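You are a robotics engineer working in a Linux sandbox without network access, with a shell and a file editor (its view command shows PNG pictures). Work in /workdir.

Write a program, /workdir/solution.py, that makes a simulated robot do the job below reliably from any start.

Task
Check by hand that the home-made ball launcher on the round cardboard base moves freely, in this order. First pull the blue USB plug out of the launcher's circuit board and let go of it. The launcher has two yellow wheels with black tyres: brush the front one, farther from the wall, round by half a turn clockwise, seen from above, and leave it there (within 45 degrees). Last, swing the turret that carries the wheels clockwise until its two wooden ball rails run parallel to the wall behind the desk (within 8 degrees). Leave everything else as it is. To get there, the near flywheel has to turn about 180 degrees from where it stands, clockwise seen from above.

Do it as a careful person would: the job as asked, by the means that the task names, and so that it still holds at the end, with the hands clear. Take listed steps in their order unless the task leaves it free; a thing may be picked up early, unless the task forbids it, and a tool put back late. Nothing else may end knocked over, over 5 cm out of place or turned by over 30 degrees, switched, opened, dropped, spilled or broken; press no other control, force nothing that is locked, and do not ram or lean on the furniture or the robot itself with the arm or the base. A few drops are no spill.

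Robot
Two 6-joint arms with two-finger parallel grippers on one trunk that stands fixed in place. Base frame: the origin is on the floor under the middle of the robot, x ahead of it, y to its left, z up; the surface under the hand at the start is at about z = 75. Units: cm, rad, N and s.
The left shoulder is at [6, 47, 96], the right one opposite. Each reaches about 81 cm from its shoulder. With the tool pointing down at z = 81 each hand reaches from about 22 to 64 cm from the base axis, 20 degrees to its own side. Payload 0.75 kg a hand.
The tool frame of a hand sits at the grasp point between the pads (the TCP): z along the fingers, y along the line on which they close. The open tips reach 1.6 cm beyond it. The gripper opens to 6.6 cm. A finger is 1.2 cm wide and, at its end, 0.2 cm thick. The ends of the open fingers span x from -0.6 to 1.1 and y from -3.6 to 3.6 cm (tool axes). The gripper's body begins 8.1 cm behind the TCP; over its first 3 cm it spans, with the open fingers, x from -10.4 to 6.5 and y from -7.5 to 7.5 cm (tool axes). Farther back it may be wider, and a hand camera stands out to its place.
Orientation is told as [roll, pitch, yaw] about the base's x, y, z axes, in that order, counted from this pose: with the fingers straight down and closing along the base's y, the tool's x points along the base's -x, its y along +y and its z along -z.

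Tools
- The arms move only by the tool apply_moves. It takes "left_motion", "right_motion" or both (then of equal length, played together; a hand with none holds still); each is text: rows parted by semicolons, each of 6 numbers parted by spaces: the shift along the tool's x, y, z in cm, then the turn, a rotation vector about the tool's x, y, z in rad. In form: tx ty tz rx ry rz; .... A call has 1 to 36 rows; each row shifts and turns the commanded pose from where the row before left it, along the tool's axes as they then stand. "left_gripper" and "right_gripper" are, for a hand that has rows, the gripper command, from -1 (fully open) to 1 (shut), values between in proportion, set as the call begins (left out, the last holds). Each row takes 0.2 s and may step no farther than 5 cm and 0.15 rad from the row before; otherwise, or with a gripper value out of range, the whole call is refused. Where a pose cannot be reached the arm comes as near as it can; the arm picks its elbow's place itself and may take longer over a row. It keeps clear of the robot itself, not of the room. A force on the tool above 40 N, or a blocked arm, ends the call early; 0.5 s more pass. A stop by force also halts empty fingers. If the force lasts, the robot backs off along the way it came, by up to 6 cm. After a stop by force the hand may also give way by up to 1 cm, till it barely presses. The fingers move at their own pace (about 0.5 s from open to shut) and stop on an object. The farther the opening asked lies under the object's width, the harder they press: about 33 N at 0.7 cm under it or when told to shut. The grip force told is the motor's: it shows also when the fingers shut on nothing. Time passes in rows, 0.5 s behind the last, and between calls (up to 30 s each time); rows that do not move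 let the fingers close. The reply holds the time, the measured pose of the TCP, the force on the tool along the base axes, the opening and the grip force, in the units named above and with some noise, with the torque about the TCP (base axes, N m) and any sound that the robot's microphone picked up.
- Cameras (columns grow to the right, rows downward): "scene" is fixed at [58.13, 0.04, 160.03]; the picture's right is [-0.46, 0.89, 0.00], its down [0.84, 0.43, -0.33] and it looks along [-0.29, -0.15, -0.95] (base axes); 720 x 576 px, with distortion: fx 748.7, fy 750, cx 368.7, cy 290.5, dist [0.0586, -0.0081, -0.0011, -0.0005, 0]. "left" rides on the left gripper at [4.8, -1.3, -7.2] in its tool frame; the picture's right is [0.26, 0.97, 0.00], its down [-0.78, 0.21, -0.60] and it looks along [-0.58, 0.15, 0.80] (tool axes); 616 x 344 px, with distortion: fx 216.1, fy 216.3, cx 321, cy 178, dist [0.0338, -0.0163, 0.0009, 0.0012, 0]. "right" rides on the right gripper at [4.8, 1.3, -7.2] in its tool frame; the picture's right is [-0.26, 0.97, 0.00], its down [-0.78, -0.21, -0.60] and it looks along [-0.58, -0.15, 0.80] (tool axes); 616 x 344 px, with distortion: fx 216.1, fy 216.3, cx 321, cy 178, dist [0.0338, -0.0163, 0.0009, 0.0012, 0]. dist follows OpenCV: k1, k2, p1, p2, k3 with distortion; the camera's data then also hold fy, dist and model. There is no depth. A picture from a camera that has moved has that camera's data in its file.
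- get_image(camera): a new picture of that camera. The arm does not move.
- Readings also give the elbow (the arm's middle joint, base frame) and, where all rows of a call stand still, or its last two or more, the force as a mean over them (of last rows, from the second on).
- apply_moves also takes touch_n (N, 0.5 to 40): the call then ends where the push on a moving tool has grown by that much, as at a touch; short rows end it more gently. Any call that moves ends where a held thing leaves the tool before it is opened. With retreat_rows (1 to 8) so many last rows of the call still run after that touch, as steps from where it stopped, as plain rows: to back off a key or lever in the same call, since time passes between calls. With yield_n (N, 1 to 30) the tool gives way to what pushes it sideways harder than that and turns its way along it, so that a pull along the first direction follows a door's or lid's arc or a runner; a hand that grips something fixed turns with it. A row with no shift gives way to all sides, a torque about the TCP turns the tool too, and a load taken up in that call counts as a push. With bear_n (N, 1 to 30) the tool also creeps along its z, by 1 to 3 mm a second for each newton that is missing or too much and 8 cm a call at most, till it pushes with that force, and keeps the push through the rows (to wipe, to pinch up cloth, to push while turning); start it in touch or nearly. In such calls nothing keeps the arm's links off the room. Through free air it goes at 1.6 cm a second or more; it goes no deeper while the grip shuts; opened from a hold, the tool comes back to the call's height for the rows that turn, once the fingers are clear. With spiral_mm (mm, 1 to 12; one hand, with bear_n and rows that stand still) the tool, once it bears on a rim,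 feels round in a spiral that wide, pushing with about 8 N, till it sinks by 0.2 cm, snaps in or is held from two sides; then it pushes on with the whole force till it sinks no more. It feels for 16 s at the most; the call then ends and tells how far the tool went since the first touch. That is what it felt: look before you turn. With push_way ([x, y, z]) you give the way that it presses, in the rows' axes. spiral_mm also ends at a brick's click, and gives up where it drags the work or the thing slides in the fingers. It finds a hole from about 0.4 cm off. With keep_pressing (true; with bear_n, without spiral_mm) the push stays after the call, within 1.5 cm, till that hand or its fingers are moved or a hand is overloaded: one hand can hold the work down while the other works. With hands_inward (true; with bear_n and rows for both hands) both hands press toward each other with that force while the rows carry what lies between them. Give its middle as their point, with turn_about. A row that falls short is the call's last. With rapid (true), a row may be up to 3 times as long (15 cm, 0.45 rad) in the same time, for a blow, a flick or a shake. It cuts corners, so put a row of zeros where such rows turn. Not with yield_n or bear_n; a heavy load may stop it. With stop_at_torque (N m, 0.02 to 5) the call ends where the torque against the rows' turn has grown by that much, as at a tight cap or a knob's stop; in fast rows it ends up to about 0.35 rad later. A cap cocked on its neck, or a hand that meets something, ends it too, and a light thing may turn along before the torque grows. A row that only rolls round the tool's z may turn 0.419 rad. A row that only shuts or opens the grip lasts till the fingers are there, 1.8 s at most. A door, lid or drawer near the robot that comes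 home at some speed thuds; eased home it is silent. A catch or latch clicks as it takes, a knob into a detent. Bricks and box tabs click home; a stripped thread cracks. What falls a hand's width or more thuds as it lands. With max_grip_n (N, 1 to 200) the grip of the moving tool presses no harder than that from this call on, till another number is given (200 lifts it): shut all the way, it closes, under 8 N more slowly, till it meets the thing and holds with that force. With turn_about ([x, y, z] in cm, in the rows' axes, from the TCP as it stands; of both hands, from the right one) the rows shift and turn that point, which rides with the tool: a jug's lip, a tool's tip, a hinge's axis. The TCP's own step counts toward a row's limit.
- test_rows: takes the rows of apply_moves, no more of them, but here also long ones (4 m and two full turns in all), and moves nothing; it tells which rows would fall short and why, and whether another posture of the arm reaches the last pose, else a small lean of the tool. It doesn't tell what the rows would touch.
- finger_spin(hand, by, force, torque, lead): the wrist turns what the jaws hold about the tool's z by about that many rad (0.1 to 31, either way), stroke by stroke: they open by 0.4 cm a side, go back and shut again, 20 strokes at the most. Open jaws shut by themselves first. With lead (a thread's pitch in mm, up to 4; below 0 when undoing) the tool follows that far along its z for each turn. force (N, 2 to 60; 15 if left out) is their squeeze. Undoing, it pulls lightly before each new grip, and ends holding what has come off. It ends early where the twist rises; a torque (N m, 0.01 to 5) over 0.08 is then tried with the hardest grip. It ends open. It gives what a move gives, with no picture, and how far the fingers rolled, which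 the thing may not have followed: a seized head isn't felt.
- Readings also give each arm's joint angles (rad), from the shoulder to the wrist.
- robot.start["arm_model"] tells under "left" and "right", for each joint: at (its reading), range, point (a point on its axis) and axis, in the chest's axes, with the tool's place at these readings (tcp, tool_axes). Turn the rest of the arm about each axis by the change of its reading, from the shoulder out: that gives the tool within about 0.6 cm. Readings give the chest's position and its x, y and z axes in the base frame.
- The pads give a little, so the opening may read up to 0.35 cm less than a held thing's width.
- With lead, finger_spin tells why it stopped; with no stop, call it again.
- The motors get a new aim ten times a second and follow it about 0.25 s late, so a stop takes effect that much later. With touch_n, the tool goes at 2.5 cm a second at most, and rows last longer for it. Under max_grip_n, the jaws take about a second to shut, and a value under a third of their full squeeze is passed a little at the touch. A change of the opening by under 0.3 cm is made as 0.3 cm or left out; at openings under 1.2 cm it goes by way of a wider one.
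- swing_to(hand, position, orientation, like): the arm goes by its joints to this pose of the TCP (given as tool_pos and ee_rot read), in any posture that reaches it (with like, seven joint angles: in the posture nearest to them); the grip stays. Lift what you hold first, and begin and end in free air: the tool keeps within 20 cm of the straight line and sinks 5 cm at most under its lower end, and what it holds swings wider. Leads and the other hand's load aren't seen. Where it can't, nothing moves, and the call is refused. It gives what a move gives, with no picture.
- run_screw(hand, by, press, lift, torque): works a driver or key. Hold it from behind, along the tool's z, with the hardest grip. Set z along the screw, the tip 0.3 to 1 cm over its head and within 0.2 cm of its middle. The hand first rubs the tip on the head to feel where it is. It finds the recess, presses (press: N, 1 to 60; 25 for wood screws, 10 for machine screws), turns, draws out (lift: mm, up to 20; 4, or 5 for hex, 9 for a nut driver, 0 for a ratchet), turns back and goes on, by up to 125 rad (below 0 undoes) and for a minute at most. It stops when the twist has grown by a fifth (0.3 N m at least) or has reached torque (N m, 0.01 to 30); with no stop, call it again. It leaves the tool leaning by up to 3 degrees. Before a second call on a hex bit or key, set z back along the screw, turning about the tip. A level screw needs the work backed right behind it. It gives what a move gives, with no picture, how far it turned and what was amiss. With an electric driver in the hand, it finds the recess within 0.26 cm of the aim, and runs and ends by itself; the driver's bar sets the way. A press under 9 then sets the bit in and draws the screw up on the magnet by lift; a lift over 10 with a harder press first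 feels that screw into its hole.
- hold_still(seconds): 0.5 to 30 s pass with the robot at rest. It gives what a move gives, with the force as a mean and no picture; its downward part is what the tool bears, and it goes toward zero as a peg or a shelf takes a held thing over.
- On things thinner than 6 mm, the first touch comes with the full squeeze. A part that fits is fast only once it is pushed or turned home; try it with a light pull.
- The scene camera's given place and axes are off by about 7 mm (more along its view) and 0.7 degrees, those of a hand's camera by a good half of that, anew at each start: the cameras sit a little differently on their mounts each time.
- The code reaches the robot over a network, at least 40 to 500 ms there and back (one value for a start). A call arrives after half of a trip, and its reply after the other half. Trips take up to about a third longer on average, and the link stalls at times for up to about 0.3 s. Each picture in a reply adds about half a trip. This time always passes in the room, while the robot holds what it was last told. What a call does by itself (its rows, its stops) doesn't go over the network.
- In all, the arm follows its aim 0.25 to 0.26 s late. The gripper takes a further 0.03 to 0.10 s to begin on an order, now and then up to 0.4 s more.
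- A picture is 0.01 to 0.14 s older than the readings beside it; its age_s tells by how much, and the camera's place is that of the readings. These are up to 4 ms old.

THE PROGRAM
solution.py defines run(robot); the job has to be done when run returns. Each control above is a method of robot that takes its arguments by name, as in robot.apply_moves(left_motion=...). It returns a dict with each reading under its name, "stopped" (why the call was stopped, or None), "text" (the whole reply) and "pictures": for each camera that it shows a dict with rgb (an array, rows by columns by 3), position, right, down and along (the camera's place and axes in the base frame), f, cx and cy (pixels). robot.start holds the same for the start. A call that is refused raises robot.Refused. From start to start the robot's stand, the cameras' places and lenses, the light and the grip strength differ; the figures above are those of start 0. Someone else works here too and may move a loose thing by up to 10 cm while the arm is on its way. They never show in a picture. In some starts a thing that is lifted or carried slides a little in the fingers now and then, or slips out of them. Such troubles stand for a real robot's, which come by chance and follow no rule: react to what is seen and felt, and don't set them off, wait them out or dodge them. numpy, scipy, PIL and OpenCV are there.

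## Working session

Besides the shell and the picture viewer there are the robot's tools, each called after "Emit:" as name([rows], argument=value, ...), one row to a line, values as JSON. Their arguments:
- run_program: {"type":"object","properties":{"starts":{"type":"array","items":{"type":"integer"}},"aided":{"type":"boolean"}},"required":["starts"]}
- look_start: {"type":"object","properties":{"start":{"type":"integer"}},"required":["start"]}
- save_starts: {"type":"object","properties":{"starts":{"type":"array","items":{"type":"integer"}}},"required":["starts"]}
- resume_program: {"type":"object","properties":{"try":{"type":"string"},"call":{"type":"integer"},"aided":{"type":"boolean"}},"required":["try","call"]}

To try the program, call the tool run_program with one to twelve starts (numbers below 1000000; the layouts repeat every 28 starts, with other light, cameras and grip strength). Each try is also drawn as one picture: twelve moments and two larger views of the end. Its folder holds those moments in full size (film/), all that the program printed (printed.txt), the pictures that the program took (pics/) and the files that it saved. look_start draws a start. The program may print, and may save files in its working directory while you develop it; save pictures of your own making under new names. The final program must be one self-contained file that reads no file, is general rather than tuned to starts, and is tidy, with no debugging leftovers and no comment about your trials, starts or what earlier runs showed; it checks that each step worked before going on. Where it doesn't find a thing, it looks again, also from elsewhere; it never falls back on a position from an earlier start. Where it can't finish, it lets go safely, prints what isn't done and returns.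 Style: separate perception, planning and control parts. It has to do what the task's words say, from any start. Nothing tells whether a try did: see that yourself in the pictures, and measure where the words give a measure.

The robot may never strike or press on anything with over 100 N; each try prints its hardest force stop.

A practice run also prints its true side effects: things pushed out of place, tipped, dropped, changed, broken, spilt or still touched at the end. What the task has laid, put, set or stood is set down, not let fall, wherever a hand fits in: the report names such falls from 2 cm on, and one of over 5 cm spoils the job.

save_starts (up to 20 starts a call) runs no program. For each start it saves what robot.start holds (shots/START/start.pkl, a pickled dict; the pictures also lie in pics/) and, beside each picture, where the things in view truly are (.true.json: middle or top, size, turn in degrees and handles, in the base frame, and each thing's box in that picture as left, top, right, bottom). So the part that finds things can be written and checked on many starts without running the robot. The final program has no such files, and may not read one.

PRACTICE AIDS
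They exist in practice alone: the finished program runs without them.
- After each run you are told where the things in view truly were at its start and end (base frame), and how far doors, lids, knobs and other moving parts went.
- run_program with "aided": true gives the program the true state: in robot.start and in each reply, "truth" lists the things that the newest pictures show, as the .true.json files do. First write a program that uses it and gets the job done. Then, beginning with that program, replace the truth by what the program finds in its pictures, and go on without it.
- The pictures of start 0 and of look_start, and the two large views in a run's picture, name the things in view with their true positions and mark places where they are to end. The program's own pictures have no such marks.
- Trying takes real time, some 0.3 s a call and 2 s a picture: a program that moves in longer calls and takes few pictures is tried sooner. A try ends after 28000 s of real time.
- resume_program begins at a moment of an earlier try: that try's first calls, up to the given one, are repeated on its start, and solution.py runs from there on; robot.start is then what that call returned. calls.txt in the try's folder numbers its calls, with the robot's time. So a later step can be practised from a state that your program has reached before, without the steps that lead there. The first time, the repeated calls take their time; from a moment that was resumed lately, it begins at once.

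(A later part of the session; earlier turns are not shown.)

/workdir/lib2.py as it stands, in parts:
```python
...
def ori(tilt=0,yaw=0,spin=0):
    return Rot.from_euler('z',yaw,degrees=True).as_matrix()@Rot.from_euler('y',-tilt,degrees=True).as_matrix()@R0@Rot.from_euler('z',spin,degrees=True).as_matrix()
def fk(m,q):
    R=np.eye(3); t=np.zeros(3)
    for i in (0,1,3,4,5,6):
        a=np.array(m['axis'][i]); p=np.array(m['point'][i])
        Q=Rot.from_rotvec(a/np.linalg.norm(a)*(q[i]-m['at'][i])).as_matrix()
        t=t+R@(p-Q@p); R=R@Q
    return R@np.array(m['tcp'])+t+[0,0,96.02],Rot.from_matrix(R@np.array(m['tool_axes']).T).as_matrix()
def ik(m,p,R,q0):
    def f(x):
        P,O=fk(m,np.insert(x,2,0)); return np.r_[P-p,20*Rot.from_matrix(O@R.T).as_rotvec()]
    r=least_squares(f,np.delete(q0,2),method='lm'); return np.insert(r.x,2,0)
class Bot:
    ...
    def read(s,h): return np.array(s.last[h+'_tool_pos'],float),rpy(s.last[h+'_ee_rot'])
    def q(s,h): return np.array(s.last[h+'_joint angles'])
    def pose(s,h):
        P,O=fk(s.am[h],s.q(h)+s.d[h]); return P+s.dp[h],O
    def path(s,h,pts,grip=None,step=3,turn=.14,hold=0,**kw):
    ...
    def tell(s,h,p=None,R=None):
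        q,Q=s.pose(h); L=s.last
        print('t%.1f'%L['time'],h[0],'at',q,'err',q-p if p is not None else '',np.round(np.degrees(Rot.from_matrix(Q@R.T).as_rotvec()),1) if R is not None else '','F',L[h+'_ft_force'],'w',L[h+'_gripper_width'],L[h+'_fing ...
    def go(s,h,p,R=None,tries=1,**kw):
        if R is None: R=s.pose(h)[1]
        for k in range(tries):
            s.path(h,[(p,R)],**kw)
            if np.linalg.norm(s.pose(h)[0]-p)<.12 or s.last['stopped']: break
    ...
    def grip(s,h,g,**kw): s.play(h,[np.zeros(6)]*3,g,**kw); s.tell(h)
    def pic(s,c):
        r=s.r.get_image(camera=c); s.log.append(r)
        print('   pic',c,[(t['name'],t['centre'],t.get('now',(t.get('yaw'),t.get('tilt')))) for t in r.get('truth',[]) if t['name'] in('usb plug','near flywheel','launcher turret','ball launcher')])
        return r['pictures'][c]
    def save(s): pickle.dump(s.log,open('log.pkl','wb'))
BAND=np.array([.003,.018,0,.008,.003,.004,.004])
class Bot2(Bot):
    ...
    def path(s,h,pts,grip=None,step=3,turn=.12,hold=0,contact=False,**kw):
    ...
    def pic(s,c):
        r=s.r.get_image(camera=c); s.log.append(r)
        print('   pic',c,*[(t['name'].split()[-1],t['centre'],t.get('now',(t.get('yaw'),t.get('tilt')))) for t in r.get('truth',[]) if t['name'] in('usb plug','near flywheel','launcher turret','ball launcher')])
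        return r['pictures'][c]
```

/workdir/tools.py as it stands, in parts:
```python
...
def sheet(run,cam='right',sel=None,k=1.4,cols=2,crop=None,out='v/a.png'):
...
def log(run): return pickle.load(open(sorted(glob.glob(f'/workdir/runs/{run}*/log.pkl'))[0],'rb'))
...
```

```bash
cd /workdir && head -c 900 runs/009*/calls.txt; echo; python - <<'E'
from tools import *
r=[x for x in log('009') if 'time' in x][7]
print(r['text'])
E
```

```text
1 8.1 s apply_moves
2 8.9 s apply_moves
3 17.0 s apply_moves
4 18.6 s apply_moves
5 20.3 s apply_moves
6 21.3 s apply_moves
7 21.4 s get_image
8 23.6 s apply_moves
9 23.8 s get_image
10 25.3 s apply_moves
11 27.5 s apply_moves
12 27.7 s get_image
13 29.6 s apply_moves
14 30.5 s apply_moves
15 30.6 s get_image
16 32.4 s apply_moves
17 33.9 s apply_moves
18 35.3 s apply_moves
19 35.4 s get_image
20 37.0 s apply_moves
21 37.1 s get_image
22 38.9 s apply_moves
23 39.0 s get_image
24 41.0 s apply_moves
25 41.1 s get_image
26 42.8 s apply_moves
27 43.0 s get_image
28 45.1 s apply_moves
29 45.3 s get_image
30 46.8 s apply_moves
31 46.9 s get_image
32 48.7 s apply_moves
33 48.8 s get_image
34 50.1 s apply_moves
35 50.3 s get_image
36 53.1 s apply_moves
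37 55.0 s apply_moves
38 60.6 s hold_still
39 60.7 s get_image
40 60.9 s get_image

time: 25.3
left_tool_pos: [46.31, 10.39, 76.57]
left_ee_rot: [0.003, 1.062, 3.0]
left_ft_force: [-5.3, 9.4, 13.3]
left_wrist_torque: [-0.07, 0.35, -0.17]
left_gripper_width: 0.0
left_finger_force: 25.7
left_joint angles: [0.976, 0.819, 0.0, 1.792, -1.953, 0.77, -0.569]
left_elbow: [20.49, 25.53, 112.19]
right_tool_pos: [35.7, -12.03, 90.52]
right_ee_rot: [-0.037, 0.885, 3.027]
right_ft_force: [0.0, 0.4, 4.1]
right_wrist_torque: [-0.14, -0.02, -0.22]
right_gripper_width: 3.0
right_finger_force: 0.2
right_joint angles: [1.194, 0.34, 0.0, 1.922, -1.143, 0.946, -1.101]
right_elbow: [11.79, -32.51, 122.29]
left joints allow a turn about the tool's z of: [2.443, -3.491]
chest position: [-0.0, 0.0, 96.02]
chest axes: [[1.0, 0.0, 0.0001], [0.0, 1.0, 0.0], [-0.0001, 0.0, 1.0]]
```

```bash
cd /workdir && cat lib2.py > lib3.py && cat >> lib3.py <<'E'
KP=np.array([450,120,1,300,200,110,40.])
def jac(m,q):
    P,O=fk(m,q);J=np.zeros((6,7))
    for i in(0,1,3,4,5,6):
        d=np.zeros(7);d[i]=1e-5;P1,O1=fk(m,q+d);J[:,i]=np.r_[(P1-P)/100,Rot.from_matrix(O1@O.T).as_rotvec()]/1e-5
    return J
class Bot3(Bot2):
    def __init__(s,robot,am=None):
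        super().__init__(robot,am); s.cmd={h:s.read(h) for h in('left','right')}; s.kp=[]
    def play(s,h,rows,grip=None,**kw):
        super().play(h,rows,grip,**kw)
        p,R=s.cmd[h]
        for r in rows:
            r=np.round(r,4); p=p+R@r[:3]; R=R@Rot.from_rotvec(r[3:]).as_matrix()
        s.cmd[h]=s.read(h) if s.last['stopped'] else (p,R)
        s.last['cmd']=dict(s.cmd)
    def tau(s,h): return jac(s.am[h],s.q(h)).T@np.r_[s.last[h+'_ft_force'],s.last[h+'_wrist_torque']]
    def aim(s,h): return ik(s.am[h],*s.cmd[h],s.q(h))
    def press(s,h,F,n=6,q=None):
        m=s.am[h]; q=s.q(h) if q is None else q
        t=jac(m,q).T@np.r_[F,0,0,0]
        a0=s.q(h)+s.lead[h]; a1=q+t/KP+np.tanh(t/KP/(BAND+1e-9))*BAND
        P=[fk(m,a0+(a1-a0)*k/n) for k in range(n+1)]
        rows=[np.r_[A.T@(b-a),Rot.from_matrix(A.T@B).as_rotvec()] for (a,A),(b,B) in zip(P,P[1:])]
        s.play(h,rows+[np.zeros(6)]*2); s.lead[h]=a1-s.q(h); s.tell(h)
        print('    tau',np.delete(s.tau(h),2),'want',np.delete(-t,2),'lead',np.delete(s.aim(h)-s.q(h),2)*1e3)
E
cat lib3.py > solution.py && cat >> solution.py <<'E'
def run(robot):
    b=Bot3(robot)
    L=ori(60,-8,180)
    b.path('left',[([28,14,102],ori(30)),([30,14,98],ori(50,0,90)),([33,12,88],L)],grip=1)
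    b.path('right',[([36,-14,97],ori(30)),([36,-12,94],ori(50,0,-90)),([36,-10,92],ori(55,0,-180))],grip=0.1)
    O=ori(58,0,-180)
    b.go('left',[41,10,80.5],L,tries=1)
    b.go('left',[45.8,9,77.7],L,tries=1,step=1)
    b.go('left',[45.8,9,76.9],L,step=.3,contact=True)
    for F in (5,12,20,25):
        b.press('left',[0,0,-F])
    b.pic('left')
    b.go('right',[41,-5.9,81],O,tries=2)
    b.pic('right')
    b.go('right',[44.2,-5.9,79],O,tries=1,step=1)
    b.go('right',[44.5,-5.9,77.0],O,step=.5)
    b.grip('right',1)
    b.pic('right')
    p,O=b.pose('right')
    for k in range(1,6):
        b.go('right',p-[.5*k,0,0],O,step=.2,contact=True);print('   tau r',np.delete(b.tau('right'),2),'l',b.pose('left')[0],np.delete(b.tau('left'),2))
        b.pic('right')
    b.grip('right',0.1)
    b.pic('right')
    b.go('right',b.pose('right')[0]+[-.5,0,3],O,step=1)
    b.pic('right')
    b.go('right',[38,-6,84],O)
    b.pic('right')
    b.press('left',[0,0,0])
    b.go('left',b.pose('left')[0]+[-1,0,3],L,step=.6)
    b.go('left',[34,12,86],L)
    robot.hold_still(seconds=5)
    b.pic('right');b.pic('scene')
    b.save()
E
```

```text
(no output)
```

Emit:
run_program(starts=[0], aided=true)

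```text
start 0: the program crashed; ended at 58 s after 37 calls; force stops 1, the hardest at 40 N; side effects: turret is still touched; turret does not stay where it was left; launcher does not stay where it was left; usb plug does not stay where it was left; picture: runs/010_start0/film.png
truly, at the start (base frame, cm): usb plug middle [45.3, -5.9, 76.7], turned -90.0 degrees; near flywheel middle [48.1, 0.1, 90.0], turned to -0.0 degrees (shut 0.0, open 360.0); launcher turret middle [49.3, 12.1, 97.4], turned to 20.0 degrees (shut 0.0, open 30.0); jumper wire middle [46.5, -5.7, 83.3]; jumper wire middle [47.0, -6.9, 83.2]; jumper wire middle [47.9, -0.2, 81.0]; jumper wire middle [37.3, 7.7, 74.6]; jumper wire middle [42.9, 6.5, 76.6]; hot glue stick middle [51.8, -23.9, 76.3], turned -16.0 degrees; hot glue stick middle [52.1, -22.7, 76.3], turned -16.0 degrees; jumper wire middle [37.0, 8.6, 74.1]; hot glue stick middle [52.4, -21.5, 76.3], turned -16.0 degrees; far flywheel middle [58.0, 3.6, 90.2], turned to -0.0 degrees (shut 0.0, open 360.0); jumper wire middle [42.5, 10.1, 75.9]; jumper wire middle [49.6, -16.1, 76.2]; jumper wire middle [45.2, -14.2, 75.5]
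truly, at the end (base frame, cm): usb plug middle [44.0, -6.5, 76.6], turned -92.0 degrees; near flywheel middle [47.3, -1.0, 90.0], turned to -1.2 degrees (shut 0.0, open 360.0); launcher turret middle [48.7, 11.0, 97.4], turned to 22.5 degrees (shut 0.0, open 30.0); jumper wire middle [42.3, 6.8, 76.8]; jumper wire middle [45.3, -6.5, 83.3]; jumper wire middle [45.8, -7.8, 83.3]; jumper wire middle [42.1, 9.6, 75.9]; jumper wire middle [46.9, -1.0, 81.0]; jumper wire middle [42.9, -5.9, 77.6]; AA battery middle [52.2, 12.7, 76.6], turned -95.0 degrees; jumper wire middle [42.2, -5.4, 76.3]; ball launcher middle [54.2, 2.6, 79.9], turned -95.0 degrees; AA battery middle [53.7, 12.6, 76.6], turned 85.0 degrees; jumper wire middle [41.6, 12.3, 75.2]; jumper wire middle [42.5, -2.4, 75.8]; AA battery middle [55.2, 12.8, 77.4], turned -94.0 degrees
truly, parts that move: near flywheel turns from 0 (shut) to 360 (open) degrees: -0 at the start, -1.2 to -0 on the way, -1.2 at the end; launcher turret turns from 0 (shut) to 30 (open) degrees: 20 at the start, 20 to 22.5 on the way, 22.5 at the end; far flywheel turns from 0 (shut) to 360 (open) degrees: -0 at the start, -0 to -0 on the way, -0 at the end
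('plug', [44.2, -6.2, 76.7], (-91.0, 91)) ('flywheel', [47.4, -0.4, 90.0], -0.3) ('turret', [49.0, 11.5, 97.4], 20.7)
t50.2 r at [42.66 -6.38 76.78] err [ 0.51 -0.29  0.05] [-0.2 -0.2 -0.3] F [13.1, 14.0, -11.7] w 1.25 32.9  
   tau r [ 0.4   2.23 -3.72 -1.31 -2.98 -0.04] l [46.68  8.51 76.98] [ 0.3  -4.13 -1.83 -0.47  1.16  0.01]
   pic right ('plug', [43.7, -6.3, 76.7], (-91.0, 90)) ('flywheel', [47.0, -0.6, 90.0], -0.3) ('turret', [48.9, 11.4, 97.4], 20.7)
t51.9 r at [42.16 -6.14 76.69] err   F [8.6, 11.6, -10.3] w 2.92 0.1  
   pic right ('plug', [43.7, -6.3, 76.7], (-91.0, 90)) ('flywheel', [47.0, -0.6, 90.0], -0.3) ('turret', [48.9, 11.3, 97.4], 20.8)
t53.8 r at [42.13 -6.42 79.59] err [ 0.47 -0.28 -0.09] [-0.7 -0.2 -0.2] F [8.7, 13.5, -11.2] w 2.92 0.0  
   pic right ('plug', [43.7, -6.3, 76.7], (-91.0, 90)) ('flywheel', [47.0, -0.6, 90.0], -0.3) ('turret', [48.9, 11.3, 97.4], 20.8)
t55.5 r at [38.06 -6.15 84.02] err [ 0.06 -0.15  0.02] [-0.6 -0.3  0.1] F [5.3, 14.7, -10.4] w 2.92 0.0  
   pic right ('plug', [43.7, -6.3, 76.7], (-91.0, 91)) ('flywheel', [47.0, -0.6, 90.0], -0.3) ('turret', [48.9, 11.3, 97.4], 20.8) ('launcher', [54.0, 2.8, 79.9], (-96.0, 0))
t57.9 l at [47.94  7.11 82.18] err   F [-0.3, 0.6, -8.9] w 0.0 0.0  
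    tau [ 0.1   5.21  3.14  0.7  -1.75  0.  ] want [-0. -0. -0. -0. -0. -0.] lead [  1.   -29.56  -4.46  -7.46   8.22   4.44]
Traceback (most recent call last):
  File "solution.py", line 141, in run
    b.go('left',b.pose('left')[0]+[-1,0,3],L,step=.6)
    ~~~~^^^^^^^^^^^^^^^^^^^^^^^^^^^^^^^^^^^^^^^^^^^^^
  File "solution.py", line 49, in go
    s.path(h,[(p,R)],**kw)
    ~~~~~~^^^^^^^^^^^^^^^^
  File "solution.py", line 77, in path
    s.play(h,rows+[np.zeros(6)]*hold,grip,**kw)
    ~~~~~~^^^^^^^^^^^^^^^^^^^^^^^^^^^^^^^^^^^^^
  File "solution.py", line 96, in play
    super().play(h,rows,grip,**kw)
    ~~~~~~~~~~~~^^^^^^^^^^^^^^^^^^
  File "solution.py", line 41, in play
    s.last=s.r.apply_moves(**a,**kw); s.log.append(s.last)
           ~~~~~~~~~~~~~~~^^^^^^^^^^
Refused: row 1 steps farther than a row can; nothing moved
```

```bash
cd /workdir && sed -n 5,40p runs/010*/printed.txt | cut -c1-200
```

```text
t23.4 l at [45.9   8.7  77.03] err [ 0.1  -0.3   0.13] [-0.1  0.1 -0.9] F [-5.1, 5.6, 9.8] w 0.0 25.8  
t25.6 l at [46.    8.61 76.97] err   F [-4.4, 6.9, 15.3] w 0.0 25.7  
    tau [-1.24 -6.81 -1.52 -0.25  2.98 -0.06] want [-0.   -2.64 -1.35 -0.32  0.73 -0.  ] lead [ -2.28  42.9    1.29  -1.23 -14.7  -17.16]
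t27.9 l at [46.23  8.46 77.01] err   F [-5.3, 9.6, 30.3] w 0.0 25.8  
    tau [ -1.84 -14.31  -4.69  -0.93   5.18  -0.08] want [-0.   -6.35 -3.25 -0.76  1.76 -0.  ] lead [ -0.46  76.97  13.25   7.72 -20.43 -21.87]
t29.8 l at [46.49  8.55 77.06] err   F [1.0, -0.7, 0.7] w 0.0 0.1 stopped in row 6 (left hand): the force on the tool passed its limit at 40 N (the readings are from after the stop); the commanded pos
    tau [-0.08 -0.5  -0.51 -0.02 -0.08  0.09] want [ -0.   -10.64  -5.47  -1.26   2.95  -0.  ] lead [0.94 1.09 0.69 0.16 1.22 0.15]
t32.0 l at [46.57  8.48 77.01] err   F [-4.2, 4.8, 11.9] w 0.0 0.1  
    tau [-0.33 -5.18 -1.06 -0.22  1.83 -0.07] want [ -0.   -13.34  -6.86  -1.56   3.73  -0.  ] lead [-2.66 23.83  3.79  2.18 -0.71  6.86]
   pic left ('plug', [45.6, -6.4, 76.7], (-89.0, 90)) ('flywheel', [48.3, -0.4, 90.0], -0.3) ('turret', [49.3, 11.6, 97.4], 20.2) ('launcher', [55.1, 3.5, 79.9], (-91.0, 0))
t34.2 r at [41.3  -5.84 81.39] err [0.3  0.06 0.39] [ 0.4 -0.2 -0.5] F [-7.2, -12.6, 5.7] w 3.0 0.1  
t35.0 r at [41.34 -5.74 81.16] err [0.34 0.16 0.16] [ 0.6 -0.3 -0.3] F [2.5, 3.0, 4.7] w 3.0 0.0  
   pic right ('plug', [45.6, -6.4, 76.7], (-89.0, 90)) ('flywheel', [48.3, -0.4, 90.0], -0.3) ('turret', [49.3, 11.6, 97.4], 20.2)
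t37.0 r at [44.12 -5.89 78.85] err [-0.08  0.01 -0.15] [-0.3 -0.2  0.2] F [-7.6, -10.6, 7.2] w 3.0 0.1  
t38.5 r at [44.58 -6.16 76.78] err [ 0.08 -0.26 -0.22] [ 0.1  0.2 -0.2] F [-8.8, -11.7, 8.5] w 3.0 0.0  
t40.0 r at [44.65 -6.08 76.74] err   F [-5.9, -5.7, 7.2] w 1.25 33.4  
   pic right ('plug', [45.7, -6.0, 76.7], (-91.0, 90)) ('flywheel', [48.5, -0.1, 90.0], -0.2) ('turret', [49.5, 11.9, 97.4], 20.3)
t41.6 r at [44.59 -6.14 76.82] err [ 0.44 -0.06  0.08] [-0.  -0.3  0.1] F [13.9, 14.6, -11.4] w 1.25 33.0  
   tau r [ 0.51  2.06 -3.92 -1.28 -2.99  0.  ] l [46.66  8.53 77.03] [-0.25 -5.95 -2.24 -0.48  1.9  -0.03]
   pic right ('plug', [45.5, -6.0, 76.7], (-91.0, 90)) ('flywheel', [48.4, -0.2, 90.0], -0.3) ('turret', [49.4, 11.9, 97.4], 20.5)
t43.7 r at [44.06 -6.25 76.77] err [ 0.41 -0.17  0.03] [ 0.  -0.2  0.1] F [13.5, 15.6, -12.3] w 1.25 32.8  
   tau r [ 0.93  2.38 -3.96 -1.23 -3.26  0.02] l [46.64  8.57 76.93] [ 0.24 -4.41 -1.61 -0.37  1.33 -0.  ]
   pic right ('plug', [45.1, -6.1, 76.7], (-91.0, 90)) ('flywheel', [48.0, -0.3, 90.0], -0.4) ('turret', [49.3, 11.7, 97.4], 20.8)
t45.8 r at [43.59 -6.33 76.76] err [ 0.44 -0.25  0.02] [-0.2 -0.3  0.1] F [12.9, 14.0, -12.1] w 1.25 33.1  
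   tau r [ 0.66  2.56 -3.48 -1.21 -3.12 -0.07] l [46.64  8.57 76.93] [-0.26 -4.17 -1.56 -0.3   1.41  0.01]
   pic right ('plug', [44.6, -6.2, 76.7], (-91.0, 91)) ('flywheel', [47.6, -0.4, 90.0], -0.3) ('turret', [49.1, 11.6, 97.4], 20.6)
t47.9 r at [43.25 -6.33 76.77] err [ 0.6  -0.24  0.04] [-0.  -0.3 -0. ] F [13.6, 13.2, -12.7] w 1.25 32.9  
   tau r [ 0.05  2.89 -3.25 -1.18 -2.97 -0.06] l [46.68  8.51 76.98] [-0.1  -4.75 -2.   -0.45  1.44  0.01]
   pic right ('plug', [44.2, -6.2, 76.7], (-91.0, 91)) ('flywheel', [47.4, -0.4, 90.0], -0.3) ('turret', [49.0, 11.5, 97.4], 20.7)
t50.2 r at [42.66 -6.38 76.78] err [ 0.51 -0.29  0.05] [-0.2 -0.2 -0.3] F [13.1, 14.0, -11.7] w 1.25 32.9  
   tau r [ 0.4   2.23 -3.72 -1.31 -2.98 -0.04] l [46.68  8.51 76.98] [ 0.3  -4.13 -1.83 -0.47  1.16  0.01]
   pic right ('plug', [43.7, -6.3, 76.7], (-91.0, 90)) ('flywheel', [47.0, -0.6, 90.0], -0.3) ('turret', [48.9, 11.4, 97.4], 20.7)
t51.9 r at [42.16 -6.14 76.69] err   F [8.6, 11.6, -10.3] w 2.92 0.1  
   pic right ('plug', [43.7, -6.3, 76.7], (-91.0, 90)) ('flywheel', [47.0, -0.6, 90.0], -0.3) ('turret', [48.9, 11.3, 97.4], 20.8)
t53.8 r at [42.13 -6.42 79.59] err [ 0.47 -0.28 -0.09] [-0.7 -0.2 -0.2] F [8.7, 13.5, -11.2] w 2.92 0.0  
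   pic right ('plug', [43.7, -6.3, 76.7], (-91.0, 90)) ('flywheel', [47.0, -0.6, 90.0], -0.3) ('turret', [48.9, 11.3, 97.4], 20.8)
```

```bash
cd /workdir && sed -i 's/^    b.save()$/    b.save()/' solution.py; ls runs/010*/; sed -n 1,5p runs/010*/printed.txt | cut -c1-200
```

```text
calls.txt
film
film.png
pics
printed.txt
solution.py
t8.9 l at [32.97 12.12 88.19] err [-0.03  0.12  0.19] [-1.1  0.2  1.2] F [-0.6, -1.9, 4.9] w 0.0 25.3  
t18.5 r at [ 36.15 -10.18  91.6 ] err [ 0.15 -0.18 -0.4 ] [-0.6 -0.2 -0.1] F [0.4, 2.5, 6.0] w 3.0 0.1  
t20.2 l at [40.93  9.7  80.76] err [-0.07 -0.3   0.26] [-1.   0.1 -0.2] F [-6.5, 8.3, 6.1] w 0.0 25.8  
t22.1 l at [45.67  8.69 77.51] err [-0.13 -0.31 -0.19] [ 0.1  0.3 -0.3] F [-7.5, 8.6, 7.5] w 0.0 25.5  
t23.4 l at [45.9   8.7  77.03] err [ 0.1  -0.3   0.13] [-0.1  0.1 -0.9] F [-5.1, 5.6, 9.8] w 0.0 25.8  
```

```bash
cd /workdir && python - <<'E'
s=open('lib3.py').read()
s=s[:s.index("    def press(")]+'''    def shove(s,h,dq,n=4):
        m=s.am[h]; a0=s.q(h)+s.lead[h]; a1=a0+dq
        P=[fk(m,a0+dq*k/n) for k in range(n+1)]
        rows=[np.r_[A.T@(b-a),Rot.from_matrix(A.T@B).as_rotvec()] for (a,A),(b,B) in zip(P,P[1:])]
        s.play(h,rows+[np.zeros(6)]*2); s.lead[h]=a1-s.q(h); s.tell(h)
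        if s.last['stopped']: s.lead[h]*=0
    def press(s,h,goal):
        tot=np.zeros(7)
        for k in range(6):
            miss=goal-s.last[h+'_ft_force'][2]
            if miss<2: break
            dq=jac(s.am[h],s.q(h)).T@np.r_[0,0,-min(miss,12),0,0,0]/KP
            s.shove(h,dq); tot+=dq
        return tot
'''
s=s.replace("KP=np.array([450,120,1,300,200,110,40.])","KP=np.array([450,220,1,265,80,300,40.])")
open('lib3.py','w').write(s)
E
cat lib3.py > solution.py && cat >> solution.py <<'E'
def run(robot):
  b=Bot3(robot)
  try:
    L=ori(60,-8,180)
    b.path('left',[([28,14,102],ori(30)),([30,14,98],ori(50,0,90)),([33,12,88],L)],grip=1)
    b.path('right',[([36,-14,97],ori(30)),([36,-12,94],ori(50,0,-90)),([36,-10,92],ori(55,0,-180))],grip=0.1)
    O=ori(58,0,-180)
    b.go('left',[41,10,80.5],L,tries=1)
    b.go('left',[45.8,9,77.7],L,tries=1,step=1)
    b.go('left',[45.8,9,76.9],L,step=.3,contact=True)
    b.pic('left')
    tot=b.press('left',30)
    b.pic('left')
    b.go('right',[41,-5.9,81],O,tries=2)
    b.pic('right')
    b.go('right',[44.2,-5.9,79],O,tries=1,step=1)
    b.go('right',[44.5,-5.9,77.0],O,step=.5)
    b.grip('right',1)
    b.pic('right')
    p,O=b.pose('right')
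    for k in range(1,6):
        b.go('right',p-[.5*k,0,0],O,step=.2,contact=True);print('   tau r',np.delete(b.tau('right'),2),'l',b.pose('left')[0],b.last['left_ft_force'])
        b.pic('right')
    b.grip('right',0.1)
    b.pic('right')
    b.go('right',b.pose('right')[0]+[-.5,0,3],O,step=1)
    b.pic('right')
    b.go('right',[38,-6,84],O)
    b.pic('right')
    b.shove('left',-tot,6)
    b.go('left',b.pose('left')[0]+[-1,0,2],L,step=.6)
    b.go('left',[34,12,86],L)
    robot.hold_still(seconds=5)
    b.pic('right');b.pic('scene')
  finally:
    b.save()
E
```

```text
(no output)
```

Emit:
run_program(starts=[0], aided=true)

```text
start 0: the program ran to its end; ended at 65 s after 42 calls; force stops 0; side effects: none; picture: runs/011_start0/film.png
truly, at the start (base frame, cm): usb plug middle [45.3, -5.9, 76.7], turned -90.0 degrees; near flywheel middle [48.1, 0.1, 90.0], turned to -0.0 degrees (shut 0.0, open 360.0); launcher turret middle [49.3, 12.1, 97.4], turned to 20.0 degrees (shut 0.0, open 30.0); jumper wire middle [46.5, -5.7, 83.3]; jumper wire middle [47.0, -6.9, 83.2]; jumper wire middle [47.9, -0.2, 81.0]; jumper wire middle [37.3, 7.7, 74.6]; jumper wire middle [42.9, 6.5, 76.6]; hot glue stick middle [51.8, -23.9, 76.3], turned -16.0 degrees; hot glue stick middle [52.1, -22.7, 76.3], turned -16.0 degrees; jumper wire middle [37.0, 8.6, 74.1]; hot glue stick middle [52.4, -21.5, 76.3], turned -16.0 degrees; far flywheel middle [58.0, 3.6, 90.2], turned to -0.0 degrees (shut 0.0, open 360.0); jumper wire middle [42.5, 10.1, 75.9]; jumper wire middle [49.6, -16.1, 76.2]; jumper wire middle [45.2, -14.2, 75.5]
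truly, at the end (base frame, cm): usb plug middle [42.4, -5.9, 76.3], turned -85.0 degrees; near flywheel middle [47.9, 0.0, 90.0], turned to 0.5 degrees (shut 0.0, open 360.0); launcher turret middle [49.4, 12.0, 97.4], turned to 19.4 degrees (shut 0.0, open 30.0); jumper wire middle [46.1, -5.7, 83.3]; jumper wire middle [46.7, -7.0, 83.2]; jumper wire middle [43.9, -5.4, 77.5]; jumper wire middle [43.1, -5.0, 76.3]; jumper wire middle [43.4, -2.0, 75.8]; jumper wire middle [47.7, -0.3, 81.0]; jumper wire middle [37.0, 7.4, 75.6]; jumper wire middle [36.9, 8.7, 74.0]; jumper wire middle [41.8, 12.6, 75.2]; jumper wire middle [42.4, 10.0, 75.9]; jumper wire middle [45.0, -14.4, 75.6]; jumper wire middle [42.7, 6.5, 76.8]; sensor lead middle [52.7, -8.8, 77.9]
truly, parts that move: near flywheel turns from 0 (shut) to 360 (open) degrees: -0 at the start, -0 to 0.5 on the way, 0.5 at the end; launcher turret turns from 0 (shut) to 30 (open) degrees: 20 at the start, 19.4 to 20 on the way, 19.4 at the end; far flywheel turns from 0 (shut) to 360 (open) degrees: -0 at the start, -0 to -0 on the way, -0 at the end
4.12 -6.1  76.93] err [ 0.46 -0.09  0.01] [-0.4 -0.4  0.3] F [14.4, 14.3, -14.7] w 1.25 33.2  
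   tau r [ 0.24  4.05 -2.8  -0.86 -3.59 -0.14] l [46.25  8.99 76.94] [1.6, -2.3, 24.7]
   pic right ('plug', [44.9, -6.0, 76.7], (-90.0, 91)) ('flywheel', [47.9, 0.0, 90.0], 0.5) ('turret', [49.4, 12.0, 97.4], 19.4)
t45.1 r at [43.25 -6.03 76.89] err [ 0.09 -0.01 -0.03] [-0.3 -0.2  0.2] F [7.5, 13.7, -11.3] w 1.25 33.0  ['heard: pop']
   tau r [ 2.4   2.74 -2.65 -0.88 -3.06 -0.08] l [46.25  9.01 76.93] [0.6, -1.0, 29.8]
   pic right ('plug', [44.0, -5.9, 76.7], (-90.0, 90)) ('flywheel', [47.9, 0.0, 90.0], 0.5) ('turret', [49.4, 12.0, 97.4], 19.4)
t46.6 r at [42.6  -6.1  76.64] err [-0.06 -0.09 -0.27] [-0.4  0.1  0.3] F [8.6, 13.1, -13.0] w 1.25 32.9  
   tau r [ 1.76  3.46 -2.38 -0.72 -3.29 -0.01] l [46.25  9.01 76.93] [0.9, -2.0, 30.6]
   pic right ('plug', [43.4, -6.0, 76.5], (-89.0, 90)) ('flywheel', [47.9, 0.0, 90.0], 0.5) ('turret', [49.4, 12.0, 97.4], 19.4)
t48.1 r at [42.09 -6.12 76.52] err [-0.08 -0.1  -0.39] [-0.4  0.1  0.3] F [8.3, 14.0, -12.7] w 1.25 32.3  
   tau r [ 2.12  3.16 -2.71 -0.85 -3.37 -0.05] l [46.21  9.07 76.88] [0.5, -0.1, 30.8]
   pic right ('plug', [42.9, -6.0, 76.4], (-89.0, 90)) ('flywheel', [47.9, 0.0, 90.0], 0.5) ('turret', [49.4, 12.0, 97.4], 19.4)
t49.8 r at [42.03 -6.17 76.63] err   F [6.0, 9.1, -10.8] w 2.92 0.1  
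   pic right ('plug', [42.6, -5.7, 76.3], (-82.0, 103)) ('flywheel', [47.9, 0.0, 90.0], 0.5) ('turret', [49.4, 12.0, 97.4], 19.4)
t51.5 r at [41.55 -6.26 79.32] err [ 0.03 -0.09 -0.31] [-0.7 -0.3  0.5] F [6.6, 14.9, -10.6] w 2.92 0.2  
   pic right ('plug', [42.4, -5.9, 76.3], (-85.0, 106)) ('flywheel', [47.9, 0.0, 90.0], 0.5) ('turret', [49.4, 12.0, 97.4], 19.4)
t52.7 r at [38.07 -5.88 84.08] err [0.07 0.12 0.08] [0.3 0.  0.1] F [7.0, 13.5, -9.5] w 2.92 0.0  
   pic right ('plug', [42.4, -5.9, 76.3], (-85.0, 106)) ('flywheel', [47.9, 0.0, 90.0], 0.5) ('turret', [49.4, 12.0, 97.4], 19.4)
t55.2 l at [46.3   8.86 76.95] err   F [-4.1, 5.1, 7.5] w 0.0 26.0  
t56.9 l at [45.33  8.49 78.56] err [ 0.03 -0.37 -0.39] [ 0.2  0.2 -0. ] F [7.7, -9.5, -11.9] w 0.0 25.7  
t58.6 l at [33.93 12.1  86.28] err [-0.07  0.1   0.28] [-0.1 -0.  -0.2] F [6.3, -10.3, -9.8] w 0.0 25.7  
   pic right ('plug', [42.4, -5.9, 76.3], (-85.0, 106)) ('flywheel', [47.9, 0.0, 90.0], 0.5) ('turret', [49.4, 12.0, 97.4], 19.4)
   pic scene ('plug', [42.4, -5.9, 76.3], (-85.0, 106)) ('flywheel', [47.9, 0.0, 90.0], 0.5) ('turret', [49.4, 12.0, 97.4], 19.4)
```

```bash
cd /workdir && sed -n 5,28p runs/011*/printed.txt | cut -c1-180
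```

```text
t23.6 l at [46.08  8.79 76.98] err [ 0.28 -0.21  0.08] [-0.1  0.   0.1] F [-6.3, 10.1, 8.7] w 0.0 25.9  
   pic left ('plug', [45.4, -5.9, 76.7], (-90.0, 90)) ('flywheel', [48.2, 0.0, 90.0], 0.0) ('turret', [49.4, 12.1, 97.4], 19.9) ('launcher', [55.0, 3.8, 79.9], (-92.0, 0))
t25.7 l at [46.23  8.83 77.04] err   F [-1.3, 4.8, 17.6] w 0.0 25.8  
t27.6 l at [46.23  8.83 77.04] err   F [1.0, -0.1, 27.7] w 0.0 25.7  
t29.4 l at [46.17  8.87 76.9 ] err   F [3.6, -2.6, 27.5] w 0.0 25.5  
t31.3 l at [46.2   8.87 76.95] err   F [1.4, -2.1, 30.9] w 0.0 25.8  
   pic left ('plug', [45.4, -5.9, 76.7], (-90.0, 90)) ('flywheel', [48.2, 0.0, 90.0], 0.0) ('turret', [49.4, 12.1, 97.4], 19.9) ('launcher', [55.0, 3.8, 79.9], (-92.0, 0))
t33.4 r at [41.22 -5.74 81.09] err [0.22 0.16 0.09] [-0.3 -0.  -0.1] F [-7.5, -11.9, 6.5] w 3.0 0.0  
t34.4 r at [41.3  -5.62 81.03] err [0.3  0.28 0.03] [ 0.6 -0.5 -0.1] F [6.3, 13.2, -5.9] w 3.0 0.1  
   pic right ('plug', [45.4, -5.9, 76.7], (-90.0, 90)) ('flywheel', [48.2, 0.0, 90.0], 0.0) ('turret', [49.4, 12.1, 97.4], 19.9)
t36.3 r at [44.16 -5.74 79.1 ] err [-0.04  0.16  0.1 ] [ 0.2 -0.3  0.2] F [-8.2, -13.1, 8.0] w 3.0 0.2  
t38.0 r at [44.52 -5.95 76.98] err [ 0.02 -0.05 -0.02] [ 0.1 -0.2  0.1] F [-8.6, -12.1, 7.9] w 3.0 0.1  
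t39.5 r at [44.67 -6.02 76.91] err   F [-8.5, -11.1, 9.1] w 1.25 33.2  
   pic right ('plug', [45.4, -5.9, 76.7], (-90.0, 90)) ('flywheel', [48.2, 0.1, 90.0], 0.0) ('turret', [49.4, 12.1, 97.4], 19.9)
t41.1 r at [44.57 -6.03 76.88] err [ 0.41 -0.01 -0.03] [-0.1 -0.2  0.1] F [16.1, 17.4, -11.8] w 1.25 33.0  
   tau r [ 0.76  1.58 -5.03 -1.64 -3.44  0.01] l [46.25  9.01 76.93] [0.9, -1.6, 29.3]
   pic right ('plug', [45.4, -5.9, 76.7], (-90.0, 90)) ('flywheel', [48.2, 0.1, 90.0], 0.0) ('turret', [49.4, 12.1, 97.4], 19.9)
t43.0 r at [44.12 -6.1  76.93] err [ 0.46 -0.09  0.01] [-0.4 -0.4  0.3] F [14.4, 14.3, -14.7] w 1.25 33.2  
   tau r [ 0.24  4.05 -2.8  -0.86 -3.59 -0.14] l [46.25  8.99 76.94] [1.6, -2.3, 24.7]
   pic right ('plug', [44.9, -6.0, 76.7], (-90.0, 91)) ('flywheel', [47.9, 0.0, 90.0], 0.5) ('turret', [49.4, 12.0, 97.4], 19.4)
t45.1 r at [43.25 -6.03 76.89] err [ 0.09 -0.01 -0.03] [-0.3 -0.2  0.2] F [7.5, 13.7, -11.3] w 1.25 33.0  ['heard: pop']
   tau r [ 2.4   2.74 -2.65 -0.88 -3.06 -0.08] l [46.25  9.01 76.93] [0.6, -1.0, 29.8]
   pic right ('plug', [44.0, -5.9, 76.7], (-90.0, 90)) ('flywheel', [47.9, 0.0, 90.0], 0.5) ('turret', [49.4, 12.0, 97.4], 19.4)
t46.6 r at [42.6  -6.1  76.64] err [-0.06 -0.09 -0.27] [-0.4  0.1  0.3] F [8.6, 13.1, -13.0] w 1.25 32.9  
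```

```bash
cd /workdir && python -c "
from tools import *
sheet('011','right',[1,6,8,10],k=1.6,cols=2,crop=(150,40,520,344))
r=[x for x in log('011') if 'pop' in x.get('text','')][0]
print([ (k,v) for k,v in r.items() if 'pop' in str(v) and k!='text'], list(r))
"
```

```text
[('heard', 'pop')] ['stopped', 'text', 'time', 'left_tool_pos', 'left_ee_rot', 'left_ft_force', 'left_wrist_torque', 'left_gripper_width', 'left_finger_force', 'left_joint angles', 'left_elbow', 'right_tool_pos', 'right_ee_rot', 'right_ft_force', 'right_wrist_torque', 'right_gripper_width', 'right_finger_force', 'right_joint angles', 'right_elbow', "right joints allow a turn about the tool's z of", 'chest position', 'chest axes', 'heard', 'truth', 'pictures', 'cmd']
```

View /workdir/v/a.png

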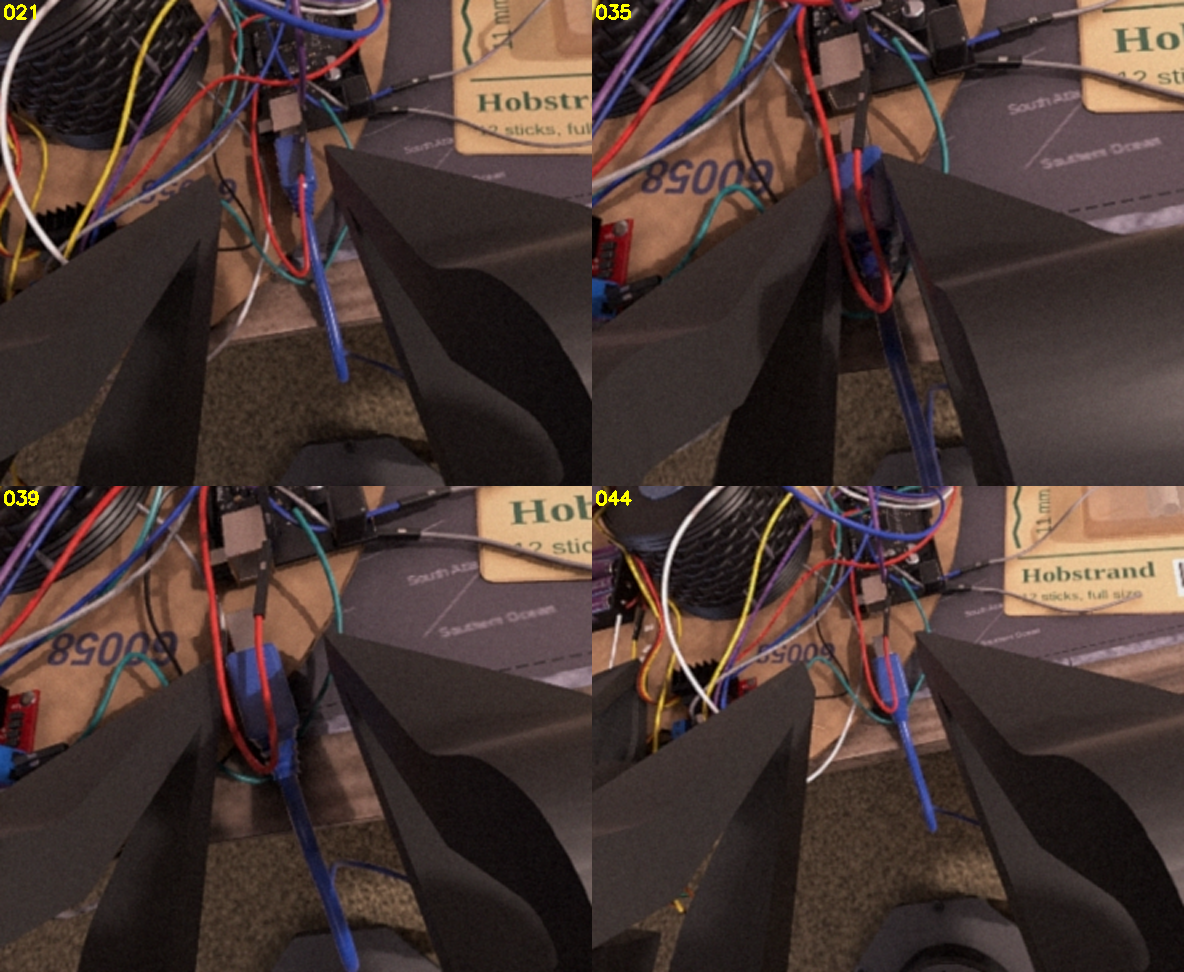

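```bash
cd /workdir && cat lib3.py > solution.py && cat >> solution.py <<'E'
def run(robot):
  b=Bot3(robot)
  try:
    L=ori(60,0,180)
    b.path('left',[([28,14,102],ori(30)),([30,14,98],ori(50,0,90)),([30,12,96],L)],grip=-1)
    b.pic('left')
    b.go('left',[32,22,97],ori(70,-10,180));b.pic('left')
    b.go('left',[32,22,88],ori(80,-10,180));b.pic('left')
    b.go('left',[36,8,98],ori(55,-20,180));b.pic('left')
    b.go('left',[30,22,96],ori(70,0,180))
    b.path('right',[([36,-14,99],ori(30)),([36,-12,97],ori(50,0,-90)),([36,-10,96],ori(55,0,-180))],grip=-1)
    b.pic('right')
    O=ori(45,35,-180)
    b.go('right',[44,-3,98],O);b.pic('right')
    b.grip('right',1);b.pic('right')
    c=np.array([48.1,.1,91.0])
    def at(a,h,r=2.6): a=np.radians(a); return c+[r*np.cos(a),r*np.sin(a),h]-O@[0,0,1.6]
    for k in range(2):
        b.go('right',at(265,2),O,step=1.5)
        b.go('right',at(265,.8),O,step=.5)
        b.pic('right')
        b.go('right',at(265,-.4),O,step=.3,contact=True)
        b.pic('right')
        for a in (265,235,205):
            b.path('right',[(at(a-d,-.4),O) for d in(7.5,15,22.5,30)],contact=True)
            b.pic('right')
        b.go('right',at(175,2),O,step=.5)
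        b.pic('right')
    b.go('right',[44,-3,98],O);b.pic('right')
  finally:
    b.save()
E
```

```text
(no output)
```

Emit:
run_program(starts=[0], aided=true)

```text
start 0: the program ran to its end; ended at 59 s after 45 calls; force stops 0; side effects: none; picture: runs/012_start0/film.png
truly, at the start (base frame, cm): usb plug middle [45.3, -5.9, 76.7], turned -90.0 degrees; near flywheel middle [48.1, 0.1, 90.0], turned to -0.0 degrees (shut 0.0, open 360.0); launcher turret middle [49.3, 12.1, 97.4], turned to 20.0 degrees (shut 0.0, open 30.0); jumper wire middle [46.5, -5.7, 83.3]; jumper wire middle [47.0, -6.9, 83.2]; jumper wire middle [47.9, -0.2, 81.0]; jumper wire middle [37.3, 7.7, 74.6]; jumper wire middle [42.9, 6.5, 76.6]; hot glue stick middle [51.8, -23.9, 76.3], turned -16.0 degrees; hot glue stick middle [52.1, -22.7, 76.3], turned -16.0 degrees; jumper wire middle [37.0, 8.6, 74.1]; hot glue stick middle [52.4, -21.5, 76.3], turned -16.0 degrees; far flywheel middle [58.0, 3.6, 90.2], turned to -0.0 degrees (shut 0.0, open 360.0); jumper wire middle [42.5, 10.1, 75.9]; jumper wire middle [49.6, -16.1, 76.2]; jumper wire middle [45.2, -14.2, 75.5]
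truly, at the end (base frame, cm): usb plug middle [45.3, -5.9, 76.7], turned -90.0 degrees; near flywheel middle [47.9, 0.6, 90.0], turned to 20.3 degrees (shut 0.0, open 360.0); launcher turret middle [50.0, 12.4, 97.4], turned to 15.7 degrees (shut 0.0, open 30.0); jumper wire middle [46.2, -5.4, 83.3]; jumper wire middle [46.8, -6.7, 83.0]; far flywheel middle [58.0, 3.4, 90.2], turned to -0.0 degrees (shut 0.0, open 360.0); jumper wire middle [47.9, -0.2, 81.0]; jumper wire middle [44.2, -5.0, 77.6]; jumper wire middle [43.4, -4.9, 76.3]; jumper wire middle [43.6, -1.9, 75.8]; sensor lead middle [52.9, -8.6, 77.9]; sensor lead middle [53.2, -8.6, 78.0]; sensor lead middle [53.4, -8.6, 78.0]; sensor lead middle [53.6, -8.6, 78.0]; jumper wire middle [42.9, 6.5, 76.6]; ball launcher middle [55.0, 3.8, 79.9], turned -92.0 degrees
truly, parts that move: near flywheel turns from 0 (shut) to 360 (open) degrees: -0 at the start, -0 to 20.3 on the way, 20.3 at the end; launcher turret turns from 0 (shut) to 30 (open) degrees: 20 at the start, 15.7 to 20 on the way, 15.7 at the end; far flywheel turns from 0 (shut) to 360 (open) degrees: -0 at the start, -0 to -0 on the way, -0 at the end
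ic right ('plug', [45.3, -5.9, 76.7], (-90.0, 90)) ('flywheel', [48.0, 0.3, 90.0], 11.2) ('turret', [49.6, 12.2, 97.4], 18.2) ('launcher', [55.0, 3.8, 79.9], (-92.0, 0))
t43.6 r at [44.54 -0.37 92.93] err [-0.05 -0.05 -1.2 ] [-0.8  0.6  0.2] F [-0.3, -1.8, -9.8] w 0.0 25.9  
   pic right ('plug', [45.3, -5.9, 76.7], (-90.0, 90)) ('flywheel', [48.0, 0.3, 90.0], 13.7) ('turret', [49.7, 12.3, 97.4], 17.9) ('launcher', [55.0, 3.8, 79.9], (-92.0, 0))
t45.3 r at [46.88 -3.19 94.38] err [-0.06 -0.05  0.25] [ 0.1 -0.1 -0.1] F [12.6, 16.4, -2.2] w 0.0 25.6  
t46.8 r at [46.98 -3.23 93.57] err [ 0.03 -0.09  0.64] [ 0.5 -0.3 -0.3] F [1.3, 2.9, 7.5] w 0.0 25.8  
   pic right ('plug', [45.3, -5.9, 76.7], (-90.0, 90)) ('flywheel', [48.0, 0.3, 90.0], 13.7) ('turret', [49.7, 12.3, 97.4], 17.9) ('launcher', [55.0, 3.8, 79.9], (-92.0, 0))
t49.1 r at [47.09 -3.14 92.33] err [ 0.15 -0.01  0.6 ] [ 0.6 -0.5  0. ] F [-2.4, -1.4, 8.3] w 0.0 25.3  
   pic right ('plug', [45.3, -5.9, 76.7], (-90.0, 90)) ('flywheel', [48.0, 0.5, 90.0], 18.9) ('turret', [49.9, 12.4, 97.4], 16.5) ('launcher', [55.0, 3.8, 79.9], (-92.0, 0))
t51.0 r at [45.83 -2.53 92.41] err [0.15 0.15 0.68] [ 0.9 -0.7  0. ] F [10.5, 13.1, 0.4] w 0.0 26.2  
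   pic right ('plug', [45.3, -5.9, 76.7], (-90.0, 90)) ('flywheel', [48.0, 0.5, 90.0], 19.1) ('turret', [49.9, 12.4, 97.4], 16.4) ('launcher', [55.0, 3.8, 79.9], (-92.0, 0))
t53.2 r at [44.98 -1.46 92.33] err [0.16 0.19 0.6 ] [ 0.8 -0.9 -0.2] F [-8.7, -13.7, 3.9] w 0.0 26.1  
   pic right ('plug', [45.3, -5.9, 76.7], (-90.0, 90)) ('flywheel', [47.9, 0.5, 90.0], 19.0) ('turret', [50.0, 12.4, 97.4], 16.0) ('launcher', [55.0, 3.8, 79.9], (-92.0, 0))
t55.2 r at [44.75 -0.16 92.34] err [0.16 0.16 0.61] [ 0.6 -0.7  0. ] F [-9.7, -14.7, 2.7] w 0.0 25.8  
   pic right ('plug', [45.3, -5.9, 76.7], (-90.0, 90)) ('flywheel', [47.9, 0.5, 90.0], 19.4) ('turret', [50.0, 12.4, 97.4], 15.8) ('launcher', [55.0, 3.8, 79.9], (-92.0, 0))
t57.3 r at [44.61 -0.36 93.46] err [ 0.03 -0.04 -0.67] [-0.6  0.1  0.1] F [2.0, 0.2, -8.8] w 0.0 25.9  
   pic right ('plug', [45.3, -5.9, 76.7], (-90.0, 90)) ('flywheel', [47.9, 0.6, 90.0], 20.3) ('turret', [50.0, 12.4, 97.4], 15.7) ('launcher', [55.0, 3.8, 79.9], (-92.0, 0))
t58.7 r at [43.94 -2.96 98.35] err [-0.06  0.04  0.35] [ 0.4 -0.1 -0.2] F [10.3, 15.8, -2.1] w 0.0 26.0  
   pic right ('plug', [45.3, -5.9, 76.7], (-90.0, 90)) ('flywheel', [47.9, 0.6, 90.0], 20.3) ('turret', [50.0, 12.4, 97.4], 15.7) ('launcher', [55.0, 3.8, 79.9], (-92.0, 0))
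```

```bash
cd /workdir && sed -n 15,32p runs/012*/printed.txt | sed "s/('plug[^)]*))//" | cut -c1-150
```

```text
   pic right  ('flywheel', [48.1, 0.1, 90.0], -0.0) ('turret', [49.3, 12.1, 97.4], 20.0) ('launcher', [55.0, 3.8, 79.9], (-92.0, 0))
t33.1 r at [46.87 -3.1  93.48] err [-0.08  0.03 -0.65] [-1.3 -0.1  0.9] F [-12.0, -13.8, 1.5] w 0.0 25.5  
t34.4 r at [46.89 -3.11 92.33] err [-0.06  0.03 -0.6 ] [-0.6  0.3  0.2] F [1.9, 3.0, 6.7] w 0.0 25.5  
   pic right  ('flywheel', [48.1, 0.1, 90.0], 1.5) ('turret', [49.3, 12.1, 97.4], 20.0) ('launcher', [55.0, 3.8, 79.9], (-92.0, 0))
t36.0 r at [47.28 -3.04 92.36] err [0.33 0.1  0.63] [ 0.4 -0.9  0.1] F [1.4, 3.9, 12.3] w 0.0 25.6  
   pic right  ('flywheel', [48.0, 0.3, 90.0], 11.2) ('turret', [49.6, 12.2, 97.4], 18.2) ('launcher', [55.0, 3.8, 79.9], (-92.0, 0))
t37.9 r at [45.92 -2.58 92.41] err [0.24 0.1  0.67] [ 0.8 -1.   0.3] F [9.8, 12.6, 2.8] w 0.0 25.4  
   pic right  ('flywheel', [48.0, 0.3, 90.0], 11.2) ('turret', [49.6, 12.2, 97.4], 18.2) ('launcher', [55.0, 3.8, 79.9], (-92.0, 0))
t39.8 r at [45.05 -1.48 92.34] err [0.24 0.17 0.61] [ 0.8 -1.2  0. ] F [-8.5, -13.3, 6.8] w 0.0 26.3  
   pic right  ('flywheel', [48.0, 0.3, 90.0], 11.2) ('turret', [49.6, 12.2, 97.4], 18.2) ('launcher', [55.0, 3.8, 79.9], (-92.0, 0))
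t41.7 r at [44.88 -0.23 92.34] err [0.3  0.1  0.61] [ 0.8 -0.8  0. ] F [-8.5, -12.3, 5.4] w 0.0 25.7  
   pic right  ('flywheel', [48.0, 0.3, 90.0], 11.2) ('turret', [49.6, 12.2, 97.4], 18.2) ('launcher', [55.0, 3.8, 79.9], (-92.0, 0))
t43.6 r at [44.54 -0.37 92.93] err [-0.05 -0.05 -1.2 ] [-0.8  0.6  0.2] F [-0.3, -1.8, -9.8] w 0.0 25.9  
   pic right  ('flywheel', [48.0, 0.3, 90.0], 13.7) ('turret', [49.7, 12.3, 97.4], 17.9) ('launcher', [55.0, 3.8, 79.9], (-92.0, 0))
t45.3 r at [46.88 -3.19 94.38] err [-0.06 -0.05  0.25] [ 0.1 -0.1 -0.1] F [12.6, 16.4, -2.2] w 0.0 25.6  
t46.8 r at [46.98 -3.23 93.57] err [ 0.03 -0.09  0.64] [ 0.5 -0.3 -0.3] F [1.3, 2.9, 7.5] w 0.0 25.8  
   pic right  ('flywheel', [48.0, 0.3, 90.0], 13.7) ('turret', [49.7, 12.3, 97.4], 17.9) ('launcher', [55.0, 3.8, 79.9], (-92.0, 0))
t49.1 r at [47.09 -3.14 92.33] err [ 0.15 -0.01  0.6 ] [ 0.6 -0.5  0. ] F [-2.4, -1.4, 8.3] w 0.0 25.3  
```

```bash
cd /workdir && python -c "
from tools import *
sheet('012','right',[2,4,5,6,8,9],k=1.25,cols=3,crop=(130,0,520,300))
sheet('012','left',[1,2,3,4],k=1.2,cols=2,out='v/b.png')
"; grep -n "go('right'\|by(" runs/006*/solution.py | tail -12; grep -n "flywheel" runs/006*/printed.txt | wc -l
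```

```text
51:    def by(s,h,d,n=1,**kw):
73:    b.go('right',W+[0,0,4]-tip,O,tries=2)
75:    b.go('right',at(290,1.5),O,tries=2,grip=1)
78:        b.by('right',[0,0,-.3])
84:    b.by('right',[0,0,4],4)
87:    b.go('right',[36,-12,98],O)
15
```

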